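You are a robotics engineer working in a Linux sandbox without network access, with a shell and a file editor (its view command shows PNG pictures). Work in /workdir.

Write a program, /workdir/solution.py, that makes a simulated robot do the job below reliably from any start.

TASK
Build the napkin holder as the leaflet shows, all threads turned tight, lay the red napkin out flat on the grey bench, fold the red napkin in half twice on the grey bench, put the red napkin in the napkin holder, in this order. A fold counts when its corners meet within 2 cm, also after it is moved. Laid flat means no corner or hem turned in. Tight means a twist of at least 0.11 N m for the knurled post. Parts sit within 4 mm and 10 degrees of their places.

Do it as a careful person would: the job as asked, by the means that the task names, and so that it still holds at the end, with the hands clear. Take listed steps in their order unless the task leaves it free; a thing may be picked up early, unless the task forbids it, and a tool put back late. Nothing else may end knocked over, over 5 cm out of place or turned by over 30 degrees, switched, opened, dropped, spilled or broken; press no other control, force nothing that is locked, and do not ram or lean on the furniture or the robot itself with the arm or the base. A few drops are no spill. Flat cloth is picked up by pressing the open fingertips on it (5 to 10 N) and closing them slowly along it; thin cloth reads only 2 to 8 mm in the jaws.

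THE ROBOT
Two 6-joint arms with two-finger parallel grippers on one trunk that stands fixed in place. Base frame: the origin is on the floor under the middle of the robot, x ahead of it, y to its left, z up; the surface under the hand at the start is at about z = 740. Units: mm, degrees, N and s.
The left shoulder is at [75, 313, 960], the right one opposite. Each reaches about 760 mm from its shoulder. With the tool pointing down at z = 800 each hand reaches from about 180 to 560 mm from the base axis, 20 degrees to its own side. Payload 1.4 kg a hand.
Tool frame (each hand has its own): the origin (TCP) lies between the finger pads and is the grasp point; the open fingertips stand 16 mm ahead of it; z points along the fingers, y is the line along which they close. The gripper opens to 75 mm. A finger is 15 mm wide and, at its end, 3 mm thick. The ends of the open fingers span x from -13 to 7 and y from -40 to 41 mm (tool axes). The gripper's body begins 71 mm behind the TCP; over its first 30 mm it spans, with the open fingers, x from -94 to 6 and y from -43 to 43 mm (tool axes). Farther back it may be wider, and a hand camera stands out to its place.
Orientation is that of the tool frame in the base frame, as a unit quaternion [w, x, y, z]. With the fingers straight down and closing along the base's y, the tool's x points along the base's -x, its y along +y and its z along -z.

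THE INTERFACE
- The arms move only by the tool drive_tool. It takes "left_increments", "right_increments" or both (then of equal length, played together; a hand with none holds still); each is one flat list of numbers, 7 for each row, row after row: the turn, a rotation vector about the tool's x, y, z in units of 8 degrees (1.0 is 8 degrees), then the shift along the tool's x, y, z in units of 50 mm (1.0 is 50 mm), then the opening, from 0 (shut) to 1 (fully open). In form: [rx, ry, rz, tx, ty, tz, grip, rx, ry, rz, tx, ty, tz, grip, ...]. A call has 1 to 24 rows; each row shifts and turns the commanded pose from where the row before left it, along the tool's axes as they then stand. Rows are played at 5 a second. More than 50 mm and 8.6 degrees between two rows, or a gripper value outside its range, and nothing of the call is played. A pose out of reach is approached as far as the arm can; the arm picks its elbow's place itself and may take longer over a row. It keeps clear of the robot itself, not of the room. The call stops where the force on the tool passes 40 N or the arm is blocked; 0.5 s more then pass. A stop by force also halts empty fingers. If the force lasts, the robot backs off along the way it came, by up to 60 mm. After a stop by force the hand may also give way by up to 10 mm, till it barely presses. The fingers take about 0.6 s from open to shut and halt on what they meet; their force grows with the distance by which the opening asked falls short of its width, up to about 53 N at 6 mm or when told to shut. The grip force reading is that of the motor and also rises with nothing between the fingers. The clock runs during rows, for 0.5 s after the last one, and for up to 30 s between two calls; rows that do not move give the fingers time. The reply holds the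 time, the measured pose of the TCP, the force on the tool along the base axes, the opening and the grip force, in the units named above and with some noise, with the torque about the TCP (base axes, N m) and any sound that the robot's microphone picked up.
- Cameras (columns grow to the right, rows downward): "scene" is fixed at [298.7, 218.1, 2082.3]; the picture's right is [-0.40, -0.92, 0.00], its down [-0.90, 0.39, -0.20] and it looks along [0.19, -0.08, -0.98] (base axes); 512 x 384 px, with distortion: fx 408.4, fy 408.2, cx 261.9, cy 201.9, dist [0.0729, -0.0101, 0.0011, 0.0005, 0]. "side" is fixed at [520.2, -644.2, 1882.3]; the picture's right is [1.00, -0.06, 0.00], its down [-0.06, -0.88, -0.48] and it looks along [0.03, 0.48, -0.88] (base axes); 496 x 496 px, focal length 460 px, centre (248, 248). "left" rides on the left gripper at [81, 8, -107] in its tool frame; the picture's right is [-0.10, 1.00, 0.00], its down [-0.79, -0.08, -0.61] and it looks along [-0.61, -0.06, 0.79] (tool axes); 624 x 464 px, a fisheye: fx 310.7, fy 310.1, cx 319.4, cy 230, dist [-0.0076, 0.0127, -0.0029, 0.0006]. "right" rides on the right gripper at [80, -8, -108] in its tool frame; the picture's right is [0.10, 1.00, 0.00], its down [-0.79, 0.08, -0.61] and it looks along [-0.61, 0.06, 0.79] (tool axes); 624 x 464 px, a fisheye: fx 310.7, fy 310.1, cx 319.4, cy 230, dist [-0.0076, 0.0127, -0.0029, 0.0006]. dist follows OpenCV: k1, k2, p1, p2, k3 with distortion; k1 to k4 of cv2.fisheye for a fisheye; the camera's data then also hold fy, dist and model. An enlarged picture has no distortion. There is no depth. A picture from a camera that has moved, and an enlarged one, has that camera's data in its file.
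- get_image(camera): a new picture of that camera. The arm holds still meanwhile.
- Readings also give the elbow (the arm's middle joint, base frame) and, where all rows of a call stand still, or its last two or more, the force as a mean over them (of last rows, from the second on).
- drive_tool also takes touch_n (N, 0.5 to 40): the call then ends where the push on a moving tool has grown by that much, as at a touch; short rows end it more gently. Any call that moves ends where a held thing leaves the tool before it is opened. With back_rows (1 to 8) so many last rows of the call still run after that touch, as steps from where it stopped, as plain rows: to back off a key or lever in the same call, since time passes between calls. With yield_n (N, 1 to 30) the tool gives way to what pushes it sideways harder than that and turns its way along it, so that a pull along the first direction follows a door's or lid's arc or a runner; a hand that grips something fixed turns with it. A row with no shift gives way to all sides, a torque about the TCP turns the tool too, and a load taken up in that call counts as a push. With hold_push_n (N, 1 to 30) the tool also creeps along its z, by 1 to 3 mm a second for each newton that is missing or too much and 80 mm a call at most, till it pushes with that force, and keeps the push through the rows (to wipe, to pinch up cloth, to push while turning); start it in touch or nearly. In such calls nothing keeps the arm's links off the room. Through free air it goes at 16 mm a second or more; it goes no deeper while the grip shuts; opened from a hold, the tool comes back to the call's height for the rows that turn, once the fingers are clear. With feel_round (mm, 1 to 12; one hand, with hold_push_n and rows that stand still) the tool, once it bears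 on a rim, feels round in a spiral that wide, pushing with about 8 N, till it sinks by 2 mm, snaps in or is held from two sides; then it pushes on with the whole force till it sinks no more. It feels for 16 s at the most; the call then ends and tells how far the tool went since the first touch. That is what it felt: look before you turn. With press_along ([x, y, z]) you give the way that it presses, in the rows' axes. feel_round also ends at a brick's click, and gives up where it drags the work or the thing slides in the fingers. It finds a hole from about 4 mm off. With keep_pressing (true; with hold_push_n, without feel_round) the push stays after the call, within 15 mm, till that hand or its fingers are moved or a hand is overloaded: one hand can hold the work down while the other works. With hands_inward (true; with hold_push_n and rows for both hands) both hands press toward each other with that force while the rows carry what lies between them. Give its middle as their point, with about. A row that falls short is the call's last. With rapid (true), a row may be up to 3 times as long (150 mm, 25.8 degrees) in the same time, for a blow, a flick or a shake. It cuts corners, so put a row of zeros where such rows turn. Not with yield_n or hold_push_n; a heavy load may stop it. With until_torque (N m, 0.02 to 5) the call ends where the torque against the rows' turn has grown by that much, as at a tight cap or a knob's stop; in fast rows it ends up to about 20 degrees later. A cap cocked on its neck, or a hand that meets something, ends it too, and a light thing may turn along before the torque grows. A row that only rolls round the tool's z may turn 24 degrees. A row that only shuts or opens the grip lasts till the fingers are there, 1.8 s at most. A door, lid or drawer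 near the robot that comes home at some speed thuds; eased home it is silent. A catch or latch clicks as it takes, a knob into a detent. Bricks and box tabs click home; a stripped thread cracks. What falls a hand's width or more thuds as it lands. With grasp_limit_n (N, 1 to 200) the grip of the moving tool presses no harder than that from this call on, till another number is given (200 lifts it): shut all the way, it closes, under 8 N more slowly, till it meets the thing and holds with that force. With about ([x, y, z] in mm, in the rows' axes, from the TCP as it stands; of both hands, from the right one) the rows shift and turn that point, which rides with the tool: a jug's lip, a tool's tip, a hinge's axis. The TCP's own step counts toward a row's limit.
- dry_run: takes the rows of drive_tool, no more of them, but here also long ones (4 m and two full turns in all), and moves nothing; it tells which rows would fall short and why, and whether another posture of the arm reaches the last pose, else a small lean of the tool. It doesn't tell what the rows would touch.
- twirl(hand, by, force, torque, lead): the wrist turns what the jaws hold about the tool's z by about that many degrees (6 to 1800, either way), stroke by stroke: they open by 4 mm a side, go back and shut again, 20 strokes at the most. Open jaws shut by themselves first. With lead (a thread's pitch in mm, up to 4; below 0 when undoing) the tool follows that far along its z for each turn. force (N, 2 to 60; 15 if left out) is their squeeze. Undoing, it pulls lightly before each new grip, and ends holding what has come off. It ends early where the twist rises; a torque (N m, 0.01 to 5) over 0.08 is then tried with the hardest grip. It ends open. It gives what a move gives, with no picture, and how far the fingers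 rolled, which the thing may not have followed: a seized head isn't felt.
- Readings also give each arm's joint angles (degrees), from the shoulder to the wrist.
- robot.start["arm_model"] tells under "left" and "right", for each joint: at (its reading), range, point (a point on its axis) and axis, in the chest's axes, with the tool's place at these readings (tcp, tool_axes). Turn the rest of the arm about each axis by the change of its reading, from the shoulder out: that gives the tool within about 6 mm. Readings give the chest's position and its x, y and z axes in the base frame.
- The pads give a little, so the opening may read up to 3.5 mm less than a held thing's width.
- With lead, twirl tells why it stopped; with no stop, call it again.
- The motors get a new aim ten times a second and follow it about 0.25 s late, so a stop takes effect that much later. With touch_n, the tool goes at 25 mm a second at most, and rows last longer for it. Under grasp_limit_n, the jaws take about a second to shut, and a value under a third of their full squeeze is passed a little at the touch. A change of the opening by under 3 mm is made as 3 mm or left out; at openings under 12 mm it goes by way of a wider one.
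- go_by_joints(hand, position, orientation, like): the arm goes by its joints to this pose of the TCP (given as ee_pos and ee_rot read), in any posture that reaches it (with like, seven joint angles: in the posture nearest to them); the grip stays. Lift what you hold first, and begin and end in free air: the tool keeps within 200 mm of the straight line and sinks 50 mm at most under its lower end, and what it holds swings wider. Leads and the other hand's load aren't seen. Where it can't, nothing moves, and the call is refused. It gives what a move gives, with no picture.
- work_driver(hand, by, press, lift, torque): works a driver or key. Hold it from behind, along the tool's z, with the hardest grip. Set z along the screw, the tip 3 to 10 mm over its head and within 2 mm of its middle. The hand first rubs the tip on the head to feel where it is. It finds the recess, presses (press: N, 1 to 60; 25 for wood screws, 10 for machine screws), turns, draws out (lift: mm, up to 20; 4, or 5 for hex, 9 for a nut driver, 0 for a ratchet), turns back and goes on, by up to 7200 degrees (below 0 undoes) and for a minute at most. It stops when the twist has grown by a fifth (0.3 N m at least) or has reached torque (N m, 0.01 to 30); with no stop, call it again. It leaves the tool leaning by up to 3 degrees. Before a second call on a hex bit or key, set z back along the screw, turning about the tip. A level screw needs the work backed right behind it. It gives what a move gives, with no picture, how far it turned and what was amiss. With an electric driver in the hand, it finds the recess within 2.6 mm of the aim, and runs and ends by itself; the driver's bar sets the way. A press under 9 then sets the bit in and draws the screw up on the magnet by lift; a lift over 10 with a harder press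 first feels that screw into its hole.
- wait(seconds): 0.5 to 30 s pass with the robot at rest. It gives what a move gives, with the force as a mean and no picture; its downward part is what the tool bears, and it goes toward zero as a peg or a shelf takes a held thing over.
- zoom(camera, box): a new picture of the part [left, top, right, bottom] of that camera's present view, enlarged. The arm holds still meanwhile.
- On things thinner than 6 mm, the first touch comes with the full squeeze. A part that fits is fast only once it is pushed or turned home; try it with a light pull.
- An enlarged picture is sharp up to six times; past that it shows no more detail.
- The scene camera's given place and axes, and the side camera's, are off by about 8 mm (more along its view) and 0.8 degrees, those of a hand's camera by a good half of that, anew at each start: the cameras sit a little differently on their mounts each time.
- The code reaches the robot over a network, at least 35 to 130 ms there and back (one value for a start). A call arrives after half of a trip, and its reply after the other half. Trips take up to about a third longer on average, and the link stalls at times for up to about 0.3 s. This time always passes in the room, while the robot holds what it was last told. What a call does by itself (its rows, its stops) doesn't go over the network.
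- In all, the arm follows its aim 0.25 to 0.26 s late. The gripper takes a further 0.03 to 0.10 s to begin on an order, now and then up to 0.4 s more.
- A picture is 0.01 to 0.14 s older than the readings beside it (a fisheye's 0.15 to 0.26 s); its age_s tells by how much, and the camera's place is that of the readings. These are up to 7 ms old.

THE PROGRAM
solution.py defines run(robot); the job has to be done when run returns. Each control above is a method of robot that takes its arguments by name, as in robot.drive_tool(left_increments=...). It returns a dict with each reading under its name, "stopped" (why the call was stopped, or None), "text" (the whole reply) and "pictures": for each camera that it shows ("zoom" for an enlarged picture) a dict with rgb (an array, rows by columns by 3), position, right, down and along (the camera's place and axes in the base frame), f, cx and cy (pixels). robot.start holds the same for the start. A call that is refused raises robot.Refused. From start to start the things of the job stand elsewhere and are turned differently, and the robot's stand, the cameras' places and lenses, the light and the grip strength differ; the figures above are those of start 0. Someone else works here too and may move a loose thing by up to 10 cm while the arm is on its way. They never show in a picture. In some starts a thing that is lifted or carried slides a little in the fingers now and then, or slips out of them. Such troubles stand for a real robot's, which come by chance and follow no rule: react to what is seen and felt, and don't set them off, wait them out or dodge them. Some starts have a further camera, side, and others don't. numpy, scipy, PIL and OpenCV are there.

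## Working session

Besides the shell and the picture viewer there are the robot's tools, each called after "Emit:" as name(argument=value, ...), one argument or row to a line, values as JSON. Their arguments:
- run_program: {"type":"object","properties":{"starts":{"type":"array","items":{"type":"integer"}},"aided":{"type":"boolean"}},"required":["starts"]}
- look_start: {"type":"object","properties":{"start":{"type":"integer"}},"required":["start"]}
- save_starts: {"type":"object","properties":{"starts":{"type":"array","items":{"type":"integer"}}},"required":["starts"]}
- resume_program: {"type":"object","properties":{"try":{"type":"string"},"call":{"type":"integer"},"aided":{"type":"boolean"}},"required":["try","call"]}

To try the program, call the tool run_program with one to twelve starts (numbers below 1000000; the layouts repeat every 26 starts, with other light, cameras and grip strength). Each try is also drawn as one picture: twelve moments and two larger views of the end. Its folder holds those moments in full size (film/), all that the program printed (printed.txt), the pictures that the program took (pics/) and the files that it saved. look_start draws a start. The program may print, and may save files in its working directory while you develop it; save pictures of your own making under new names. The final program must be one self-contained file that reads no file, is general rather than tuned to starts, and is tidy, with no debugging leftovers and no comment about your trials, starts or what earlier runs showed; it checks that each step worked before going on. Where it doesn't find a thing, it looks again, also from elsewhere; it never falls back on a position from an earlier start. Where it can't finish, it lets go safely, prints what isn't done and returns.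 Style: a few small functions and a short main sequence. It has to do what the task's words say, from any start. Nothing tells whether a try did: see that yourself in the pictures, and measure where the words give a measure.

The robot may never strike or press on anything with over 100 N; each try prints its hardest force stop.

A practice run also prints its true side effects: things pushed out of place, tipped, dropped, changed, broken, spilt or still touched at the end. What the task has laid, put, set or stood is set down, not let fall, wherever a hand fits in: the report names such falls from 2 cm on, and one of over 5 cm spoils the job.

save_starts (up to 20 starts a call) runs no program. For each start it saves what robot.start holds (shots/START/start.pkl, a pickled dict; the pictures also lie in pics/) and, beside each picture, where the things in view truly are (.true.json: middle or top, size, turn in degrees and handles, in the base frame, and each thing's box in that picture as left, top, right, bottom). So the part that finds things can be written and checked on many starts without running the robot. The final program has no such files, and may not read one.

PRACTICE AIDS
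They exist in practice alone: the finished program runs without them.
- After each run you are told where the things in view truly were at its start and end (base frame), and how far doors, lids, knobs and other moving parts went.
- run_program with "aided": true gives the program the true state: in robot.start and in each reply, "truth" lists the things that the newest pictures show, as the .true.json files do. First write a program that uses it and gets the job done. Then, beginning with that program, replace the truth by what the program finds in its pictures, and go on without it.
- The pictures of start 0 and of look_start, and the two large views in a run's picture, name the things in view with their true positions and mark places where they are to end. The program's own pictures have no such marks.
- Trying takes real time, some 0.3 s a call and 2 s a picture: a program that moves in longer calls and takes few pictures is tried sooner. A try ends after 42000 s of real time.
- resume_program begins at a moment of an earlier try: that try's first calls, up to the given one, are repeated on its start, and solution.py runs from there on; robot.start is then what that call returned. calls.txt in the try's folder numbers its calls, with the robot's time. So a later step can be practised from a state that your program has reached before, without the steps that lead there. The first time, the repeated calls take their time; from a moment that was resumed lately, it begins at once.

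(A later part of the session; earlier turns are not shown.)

```bash
cd /workdir && python3 build.py tests/hooks.py tests/full0.py && cd dev && (../py spchk.py 154/41/6/rh 154/41/7/rhi 154/41/10/rhii 154/41/21/rhiir 154/41/2/r 154/36/2/r 154/49/2/r 154/47/1/ 154/46/1/ > /tmp/s0 2>&1 & ../py spchk.py 159/184/6/rhs 159/133/25/rhs 159/81/20/rhs 159/132/17/u 159/54/13/u 159/159/18/u 159/185/17/u 159/107/13/u 159/133/35/u 159/185/18/r 154/43/2/r 154/48/1/ > /tmp/s1 2>&1; wait); cat /tmp/s0 /tmp/s1 | sed 's/array//g' | cut -c1-170
```

```text
154/41/6/rh flat False i cost 9 t 0 [([636., 161.])] off [13] end [646. 170.] 42
154/41/7/rhi flat False i cost 9 t 0 [([636., 162.])] off [13] end [646. 171.] 42
154/41/10/rhii flat False r cost 11 t 3 [([353., 197.]), ([ 317., -153.])] off [29, 28] end [588.  -0.] 0
154/41/21/rhiir flat False i cost 0 t 1 [([358., 170.])] off [16] end [347. 180.] 138
154/41/2/r flat False r cost 46 t 3 [([590., 118.]), ([440., -48.])] off [44, 31] end [637. -60.] -18
154/36/2/r flat False r cost 28 t 1 [([319., 123.]), ([ 313., -101.])] off [29, 27] end [567.  90.] 18
154/49/2/r flat False r cost 43 t 2 [([380.,  16.]), ([591., -83.])] off [29, 54] end [557. 140.] 18
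154/47/1/ flat False r cost 27 t 1 [([338.,  92.]), ([530., -39.])] off [32, 21] end [557.  80.] 18
154/46/1/ flat False r cost 36 t 5 [([293.,  11.]), ([287., -90.])] off [28, 118] end [557.  10.] 18
159/184/6/rhs flat False i cost 9 t 0 [([619., -49.])] off [24] end [629. -59.] -46
159/133/25/rhs flat True h cost 6 t 3 [([284., 215.]), ([ 285., -141.])] off [28, 21] end [294.  50.] 180
159/81/20/rhs flat False s cost 2 t 0 [([616., 231.]), ([ 297., -115.])] off [21, 22] end [457.  58.] 137
159/132/17/u flat False u cost 25 t 1 [([455., 128.]), ([456.,  -5.])] off [21, 146] end [607. 150.] 18
159/54/13/u flat False u cost 21 t 1 [([436., 149.]), ([465.,   7.])] off [31, 161] end [597. 130.] 18
Traceback (most recent call last):
  File "/workdir/dev/spchk.py", line 9, in <module>
    m,l=(plan_unfolding(room,c),'u') if moves=='u' else next_spreading(room,c,moves); t=time.process_time()-t; m.play(c)
                                                                                                               ^^^^^^
AttributeError: 'NoneType' object has no attribute 'play'
```

```bash
cd /workdir && ./py - <<'E'
from sub import sub
s=open('/workdir/src/i_napkin.py').read()
a=s.index("def away(room, a, b):"); b=s.index("def plan_smoothing(")
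s=s[:a]+'''def rough_drape(room, pinches, inward, tips, hand=None):
    """Pull the napkin out away from the robot. If only one tip seems a corner, the hem that trails from it is turned to where both hands reach it."""
    a, b = tips
    for side in dict.fromkeys((np.sign((a.place[1] - b.place[1]) * (a.likely - b.likely)) * (abs(a.likely - b.likely) > 0.15), 0)):
        middle = free_place(room, (280, NAPKIN + 50 - 70 * abs(side)), heading(room.bench[:, 0]) + 180 + 18 * side, (400, 30), 25 * abs(side))
        drape = Drape(room, pinches, inward, middle @ shift(-140, -15 * side), ROUGH_PULL, NAPKIN + 5).plan(hand)
        if drape.grips:
            break
    return drape


def plan_unfolding(room, cloth):
    """Lift a folded napkin by the far corners of its top layer, with pinches too shallow for the layers below."""
    outward, aside = cloth.side(X[:2])[0], cloth.side(Y[:2])[0]
    pinches = [[Pinch(cloth.corner(outward + way) - 36 * outward - 20 * way, -outward, opening=36, press=10)] for way in (aside, -aside)]
    drape = rough_drape(room, pinches, -outward, [max(cloth.tips, key=lambda tip: tip.place @ (outward + way)) for way in (aside, -aside)])
    return drape if drape.grips else None


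def plan_spread(room, cloth, lays):
    """The most promising lift. Held by two true corners, the napkin is pulled toward the robot and should come to lie flat; if it nearly does
    after so many `lays`, that is done again. Else it is pulled away, which leaves the corners that hung lowest near at hand."""
    toward = free_place(room, (NAPKIN, NAPKIN), heading(room.bench[:, 0]), (410, 20)) @ shift(HEM_INSET + (PINCH_OPENING - NAPKIN) / 2)
    best = (-np.inf, None)
    for promise, a, b, inward in sorted(holds(room, cloth), key=lambda hold: -hold[0])[:40]:
        span = norm(b.place - a.place)
        fit = lays < 2 and cloth.share > 0.8 and span > NAPKIN - 20 if lays else min(a.true, b.true) > (0.42 if span > 280 else 0.75)
        for neat in (True, False)[not (fit and inward[0] > 0):]:
            if promise + 100 * neat - 15 > best[0]:
                pinches = [tip_pinches(cloth, tip, inward, neat and tip.true > 0.4) for tip in (a, b)]
                drape = Drape(room, pinches, inward, toward, HEM_PULL, NAPKIN + 5).plan() if neat else rough_drape(room, pinches, -inward * np.sign(inward[0]), (a, b))
                print("   hold", a.place.round(), b.place.round(), round(a.true, 2), round(b.true, 2), round(promise), round(heading(inward)), neat, drape.cost)
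                best = max(best, (promise + 100 * neat - drape.cost, drape), key=lambda choice: choice[0])
    for tip in sorted(cloth.tips, key=lambda tip: tip.angle - 100 * tip.true + 10 * room.whims(())):
        for hand in room.rig.hands if best[1] is None else ():
            drape = rough_drape(room, [tip_pinches(cloth, tip, unit(cloth.centre - tip.place), False)], -X[:2], (tip, tip), hand)
            best = max(best, (-drape.cost, drape), key=lambda choice: choice[0])
    require(best[1], "no part of the napkin is within reach")
    return best[1]


'''+s[b:]
open('/workdir/src/i_napkin.py','w').write(s)
E
python3 build.py tests/hooks.py tests/full0.py && cd dev && (../py spchk.py 159/159/18/u 159/185/17/u 159/107/13/u 159/133/35/u 159/185/18/r > /tmp/s0 2>&1 & ../py spchk.py 159/106/11/u 159/158/27/u 159/54/27/u 154/43/2/r 154/48/1/ > /tmp/s1 2>&1; wait); cat /tmp/s0 /tmp/s1 | sed 's/array//g' | cut -c1-170; ../py - <<'E'
from vc import *
for n in ('n23','n24','n25','n26'):
    c=cl('159_start133',n); print([(round(t.angle),round(t.true,2),round(norm(c.tc-t.place).min())) for t in c.tips])
E
```

```text
159/159/18/u flat False u cost 40 t 1 [([469., 115.]), ([450., -28.])] off [28, 164] end [587.  90.] 18
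159/185/17/u flat False u cost 33 t 1 [([464., 132.]), ([469., -17.])] off [29, 165] end [587.  90.] 18
159/107/13/u flat False u cost 21 t 1 [([458., 137.]), ([464., -14.])] off [32, 167] end [557.  90.] 18
159/133/35/u flat False u cost 19 t 1 [([455., 135.]), ([464., -12.])] off [24, 150] end [558.  50.] 0
159/185/18/r flat False r cost 24 t 2 [([325., 112.]), ([ 310., -114.])] off [30, 80] end [587.  90.] 18
159/106/11/u flat False u cost 19 t 1 [([476., 167.]), ([468.,  16.])] off [32, 159] end [557.  50.] -18
159/158/27/u flat False u cost 19 t 1 [([456., 133.]), ([466., -14.])] off [35, 167] end [567. 130.] 18
159/54/27/u flat False u cost 24 t 1 [([470., 129.]), ([472., -18.])] off [34, 169] end [538.  90.] 0
154/43/2/r flat False r cost 37 t 5 [([366., 236.]), ([367.,  66.])] off [29, 42] end [568. 180.] 0
154/48/1/ flat False r cost 42 t 1 [([388., 138.]), ([487., -46.])] off [27, 21] end [567. 150.] 18
[(128, np.float64(0.62), 22), (143, np.float64(0.0), 125), (141, np.float64(0.0), 80), (143, np.float64(0.0), 29), (138, np.float64(0.0), 21), (152, np.float64(0.0), 11), (96, np.float64(0.0), 45), (99, np.float64(0.87), 3)]
[(109, np.float64(0.43), 9), (98, np.float64(0.93), 3), (94, np.float64(0.94), 2), (102, np.float64(0.76), 4)]
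[(113, np.float64(0.74), 11), (95, np.float64(0.92), 3), (94, np.float64(0.94), 2), (101, np.float64(0.92), 2)]
[(112, np.float64(0.74), 11), (95, np.float64(0.93), 3), (94, np.float64(0.94), 2), (103, np.float64(0.9), 2)]
```

```bash
cd /workdir && ./py - <<'E'
from sub import sub
sub('g_cloth.py','CURLED = 113.0','CURLED = 111.0')
sub('i_napkin.py','''def rough_drape(room, pinches, inward, tips, hand=None):
    """Pull the napkin out away from the robot. If only one tip seems a corner, the hem that trails from it is turned to where both hands reach it."""
    a, b = tips
    for side in dict.fromkeys((np.sign((a.place[1] - b.place[1]) * (a.likely - b.likely)) * (abs(a.likely - b.likely) > 0.15), 0)):
''','''def rough_drape(room, pinches, inward, corner_side, hand=None):
    """Pull the napkin out away from the robot. If only the hand on one side holds a corner, the hem that trails from it is turned to where both reach it."""
    for side in dict.fromkeys((corner_side, 0)):
''')
sub('i_napkin.py','def plan_unfolding(room, cloth):','def plan_unfolding(room, cloth, folds):')
sub('i_napkin.py','[max(cloth.tips, key=lambda tip: tip.place @ (outward + way)) for way in (aside, -aside)])','round(folds.opened @ aside))')
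sub('i_napkin.py','''        span = norm(b.place - a.place)
        fit''','''        span, side = norm(b.place - a.place), np.sign((a.place[1] - b.place[1]) * np.fix((a.likely - b.likely) / 0.15))
        fit''')
sub('i_napkin.py','-inward * np.sign(inward[0]), (a, b))','-inward * np.sign(inward[0]), side)')
sub('i_napkin.py','-X[:2], (tip, tip), hand)','-X[:2], 0, hand)')
sub('i_napkin.py','def spread(room, folded):','def spread(room, folds):')
sub('i_napkin.py','unfolding = folded and not moves and cloth.share < 0.55 and plan_unfolding(room, cloth)','unfolding = folds and not moves and cloth.share < 0.55 and plan_unfolding(room, cloth, folds)')
sub('i_napkin.py','''def fold_twice(room, flat):
    """Each move is planned from a look that checks the move before."""
    folds = Folds(flat, make(room, "fold the napkin", plan_first_fold))
    bare_brim(room, folds)
    folds.follow(make(room, "turn the napkin", plan_turn, folds))
    folds.follow(make(room, "fold the napkin again", plan_second_fold, folds))
    return folds
''','''def fold_again(room, folds):
    """Each move is planned from a look that checks the move before."""
    bare_brim(room, folds)
    folds.follow(make(room, "turn the napkin", plan_turn, folds))
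    folds.follow(make(room, "fold the napkin again", plan_second_fold, folds))
''')
sub('i_napkin.py','''    room.heap, room.rig.heard = [], ""
    for attempt in range(20):
        try:
            return stow(room, fold_twice(room, spread(room, attempt > 0)))
''','''    room.heap, room.rig.heard, folds = [], "", None
    for _ in range(20):
        try:
            folds = Folds(spread(room, folds), make(room, "fold the napkin", plan_first_fold))
            fold_again(room, folds)
            return stow(room, folds)
''')
s=open('/workdir/tests/hooks.py').read()
a=s.index("    def fold_twice("); b=s.index("    def stow(")
s=s[:a]+'''    def spread(room, folds):
        c = o['spread'](room, folds); cur['rounds'] = cur.get('rounds', start_no()) + 1; LAB['aside'] = (80, 115)[cur['rounds'] % 2]
        tell(f'FLAT{(_tm.time() - cur["t0"]) / 60:.0f}/{LAB["aside"]}'); return c
'''+s[b:].replace('fold_twice=fold_twice','spread=spread')
open('/workdir/tests/hooks.py','w').write(s)
E
cat tests/fakefeed.py; cat > tests/smoke.py <<'E'
def survey(room): pass
def build_holder(room): pass
def Room(robot, R=Room):
    globals()['Room'] = R; return unbuilt(robot)
E
sed -n '/^def run/,$p' tests/lab0.py | head -3
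```

```text
import sys; sys.path.insert(0, '/workdir/dev')
import fake as _fk
def surveyed(robot):
    room, _ = restore(robot, '152_start3', 167); robot._r.__init__(room); return room
def lies_still(*a): return True
def relocate_boards(*a): pass
def find_clutter(*a): pass
def off_middle(*a): return 1.0
def seen_shift(h, c, p, g): return g
_state = ['flat']
def find_napkin(room):
    park(room, *room.rig.hands); last = story[-1].rstrip('*') if story else ''
    s = _state[0] = {'F': 'f1' if _state[0] == 'flat' else 'f2', 'w': 'w', 'T': 't', 'R': 's' if _state[0] in ('f2', 's') else 'f1', 'STOW': 's', 'u': 'flat', 'r': 'flat', 'H': 'flat'}.get(last, _state[0])
    run = '144_start3' if s in ('flat', 'f1') else '152_start3'
    v = room.rig.last_zoom = _fk.kept(run, s); v.hand = None; room.rig.robot.truth = v.truth; c = _fk.cl(run, s)
    if story.count('F') > 2: raise Stop()
    return Cloth(c.plan, v.grey)
def run(robot):
    cur['t0'] = robot.t0
    try:
```

```bash
cd /workdir && cat > tests/smoke.py <<'E'
def survey(room): cur['room'] = room
def build_holder(room): pass
_Room = Room
def Room(robot):
    globals()['Room'] = _Room; return surveyed(robot)
E
./py dev/labsmoke.py 54 tests/hooks.py tests/full0.py tests/smoke.py 2>&1 | tail -12 | cut -c1-600; ./py dev/labsmoke.py 55 tests/hooks.py tests/full0.py tests/smoke.py 2>&1 | tail -3 | cut -c1-600
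```

```text
1:99 FLAT0/115 2:99 F 3:(5,8) b1,0,-0 w 5:(6,10) b3,14,1 T 7:(5,11) b4,13,1 F 8:<14> e14 drag [the holder is not where it w] 9:<14> e14 drag [the holder is not where it w] 10:<14> e14 drag [the holder is not where it w] 11:<14> e14 drag [the holder is not where it w] 12:<14> e14 drag [the holder is not where it w] 13:<14> u 14:99 FLAT1/80 15:99 F STOPPED END | 1min

1:99 FLAT0/115 2:99 F 3:(5,8) b1,0,-0 w 5:(6,10) b3,14,1 T 7:(5,11) b4,13,1 F 8:<14> e14 drag [the holder is not where it w] 9:<14> e14 drag [the holder is not where it w] 10:<14> e14 drag [the holder is not where it w] 11:<14> e14 drag [the holder is not where it w] 12:<14> e14 drag [the holder is not where it w] 13:<14> u 14:99 FLAT1/80 15:99 F STOPPED END | 1min


1:99 FLAT0/80 2:99 F 3:(5,8) b1,0,-0 w 5:(6,10) b3,14,1 T 7:(5,11) b4,13,1 F 8:<14> e14 drag [the holder is not where it w] 9:<14> e14 drag [the holder is not where it w] 10:<14> e14 drag [the holder is not where it w] 11:<14> e14 drag [the holder is not where it w] 12:<14> e14 drag [the holder is not where it w] 13:<14> u 14:99 FLAT1/115 15:99 F STOPPED END | 1min
```

```bash
cd /workdir && sed -n 510,637p src/f_assemble.py
```

```text
# ---------------------------------------------------------------- building the holder

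LANE = 435.0


def workable(room, holder, spare):
    """Whether the right hand reaches all the empty seats of the holder at this pose, with some mm to spare."""
    hand = room.rig.right
    holder = moved(holder, spare * unit((at(holder) - shoulder(hand.side)) * [1, 1, 0]))
    for part in room.parts:
        if part.kind is POST and not part.fast:
            if len(strokes(hand, holder @ part.seat)) < 8:
                return False
        elif not part.fast:
            tools = ((holder @ part.seat @ part.kind.turns)[:, None] @ part.kind.grips[:part.kind.last]).reshape(-1, 4, 4)
            good = (np.minimum(hand.slack(tools), hand.slack(moved(tools, 45 * Z))) > 3) & (tools[:, 2, 2] < -0.7)
            if not np.any(good & (trunk_gap(hand, tools, hand_balls(16)) > 5)):
                return False
    return True


def lane(room, holder):
    """The width of bench that is left for the napkin between the holder and the board."""
    return carry(inv(room.bench) @ room.board, BOARD[0].points)[:, 1].min() - carry(inv(room.bench) @ holder, HOLDER[0].points)[:, 1].max()


def roomy(room, holder):
    """From 0 to 3, how well a pose of the holder suits the building, and leaves room for the napkin."""
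    return workable(room, holder, 22) * (1 + np.digitize(lane(room, holder), (LANE - 20, LANE + 20)))


def dragged(holder, socket, by):
    """Where the holder ends when one of its sockets is dragged a little way."""
    point, lever = carry(holder, socket), holder[:3, :3] @ socket
    swing = np.degrees(np.cross(lever, by)[2] / (lever[:2] @ lever[:2] + 170 ** 2))
    return pose(point + by) @ turn(Z, swing) @ pose(-point) @ holder


def stands_free(room, holder):
    """Whether the holder at this pose is on the bench, and has come too near to nothing."""
    rims = [carry(place, box(*[np.linspace(-HOLDER_HALF, HOLDER_HALF, 7)] * 2, (8,))) for place in (holder, room.holder)]
    things = [(block, -10) for block in room.heap] + [(block, 5) for block in [*room.clutter, Block(room.board, (*BOARD_HALF, 99))]]
    return within(rims[0], room.bench, BENCH_SIZE / 2 + 25).all() and all(
        block.distance(rims[0]).min() > min(least, block.distance(rims[1]).min()) for block, least in things)


def socket_grips(room, socket):
    """The free grips on a socket, in the holder's frame and the best first. A rail has to stand between the fingers."""
    hand, tools = room.rig.right, room.holder @ pose(socket) @ attitudes((0, 15, 30)) @ shift(z=-16)
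    tools = tools[np.minimum(hand.slack(tools), hand.slack(backed(tools, LOOK_BACK))) > 4]
    grips = inv(room.holder) @ (tools[room.clearance(hand, tools, 32, other=False) > 1] if len(tools) else tools)
    if any(part.fast and part.kind is RAIL for part in room.parts):
        grips = grips[np.abs(grips[:, 0, 1]) > 0.99]
    return grips[np.argsort(10 * grips[:, 2, 2] - grips[:, :3, 0] @ unit(socket))]


def plan_drag(room, rating):
    """The shortest of the drags that bring the holder to a best rated pose: a socket grip, and the holder's poses on the way."""
    hand, best = room.rig.right, (0, None, None)
    drags = [(socket, grips, turn(Z, way)[:3, 0], [room.holder]) for socket in box((-SOCKET_X, SOCKET_X), (-SOCKET_Y, SOCKET_Y), (HOLDER_TOP + 4,))
             for grips in [socket_grips(room, socket)] if len(grips) for way in range(0, 360, 20)]
    for socket, grips, way, path in sorted(drags, key=lambda drag: drag[2][0]) * 22:
        holder = dragged(path[-1], socket, 15 * way)
        if best[0] < 3 and stands_free(room, holder):
            path.append(holder)
            tools = np.array(path)[:, None] @ grips
            good = np.minimum(hand.slack(tools[::-3]).min(0), hand.slack(backed(tools[-1], 75))) > 4
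            if good.any():
                best = max(best, (rating(room, holder), grips[good.argmax()], np.array(path)), key=lambda drag: drag[0])
    require(best[0], "the holder cannot be brought within reach")
    return best[1:]


def drag_holder(room, rating=roomy):
    """Pull the holder along by one of its sockets; returns whether the hand got a hold of that."""
    hand = room.rig.right
    grip, path = plan_drag(room, rating)
    print("   drag", at(grip), at(path[0]), heading(path[0, :3, 0]), at(path[-1]), heading(path[-1, :3, 0]))
    travel(room, hand, backed(room.holder @ grip, LOOK_BACK), 50)
    run_in(hand, sight_holder(room, hand.picture())[0].value @ grip, 32)
    held = 11 < hand.jaws(0) < 20
    if held:
        for goal in [*path[1:], path[-1]] @ inv(path[0]) @ hand.pose:
            hand.go(hand.corrected(goal, 0.9, 70), 12)
        place_holder(room, hand.pose @ inv(grip))
        hand.go(hand.pose)
    release(room, hand, 16)
    hand.go(backed(hand.aim, 30), opening=50)
    print("   dragged", held, at(room.holder), heading(room.holder[:3, 0]))
    sight_holder(room, hand.picture(), reaches=WIDE_SEARCH)
    print("   sighted", at(room.holder), heading(room.holder[:3, 0]))
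    return held


def fit_step(room, part):
    """Take the next step with a part, from whichever hand has it."""
    left, right = room.rig.hands
    if not workable(room, room.holder, -4 if right.part or left.part else 4):
        if right.part:
            put_down(room, right)
        drag_holder(room)
    elif not left.part and not right.part:
        pick_up(room, first_to_take(room, part))
    elif part not in (left.part, right.part):
        put_down(room, left if left.part else right)
    elif left.part:
        pass_on(room, part)
    elif not held_well(right):
        put_down(room, right)
    else:
        room.rig.heard = ""
        part.fast = {POST: screw_on, RAIL: click_in, PLATE: slot_in}[part.kind](room, part, over_seat(room, part))
        place_holder(room, room.holder)
    return part.fast


def find_again(room, part):
    """Look anew at the bench and at the part; a held one that gives trouble is laid down, to be taken afresh."""
    relocate(room)
    for hand in room.rig.hands:
        if hand.part and check_grasp(room, hand) and room.mishaps % 3:
            return
        if hand.part:
            return put_down(room, hand)
    search(room, part)
```

```bash
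cd /workdir && rm -f hot.py stop && python3 build.py tests/hooks.py tests/full0.py && grep -c "CAP = 8700" solution.py && (nohup ./dog.sh 167 >/dev/null 2>&1 &) ; df -h /workdir | tail -1; du -sh runs
```

```text
1
/dev/vda        252G   29G   53G  35% /
26G	runs
```

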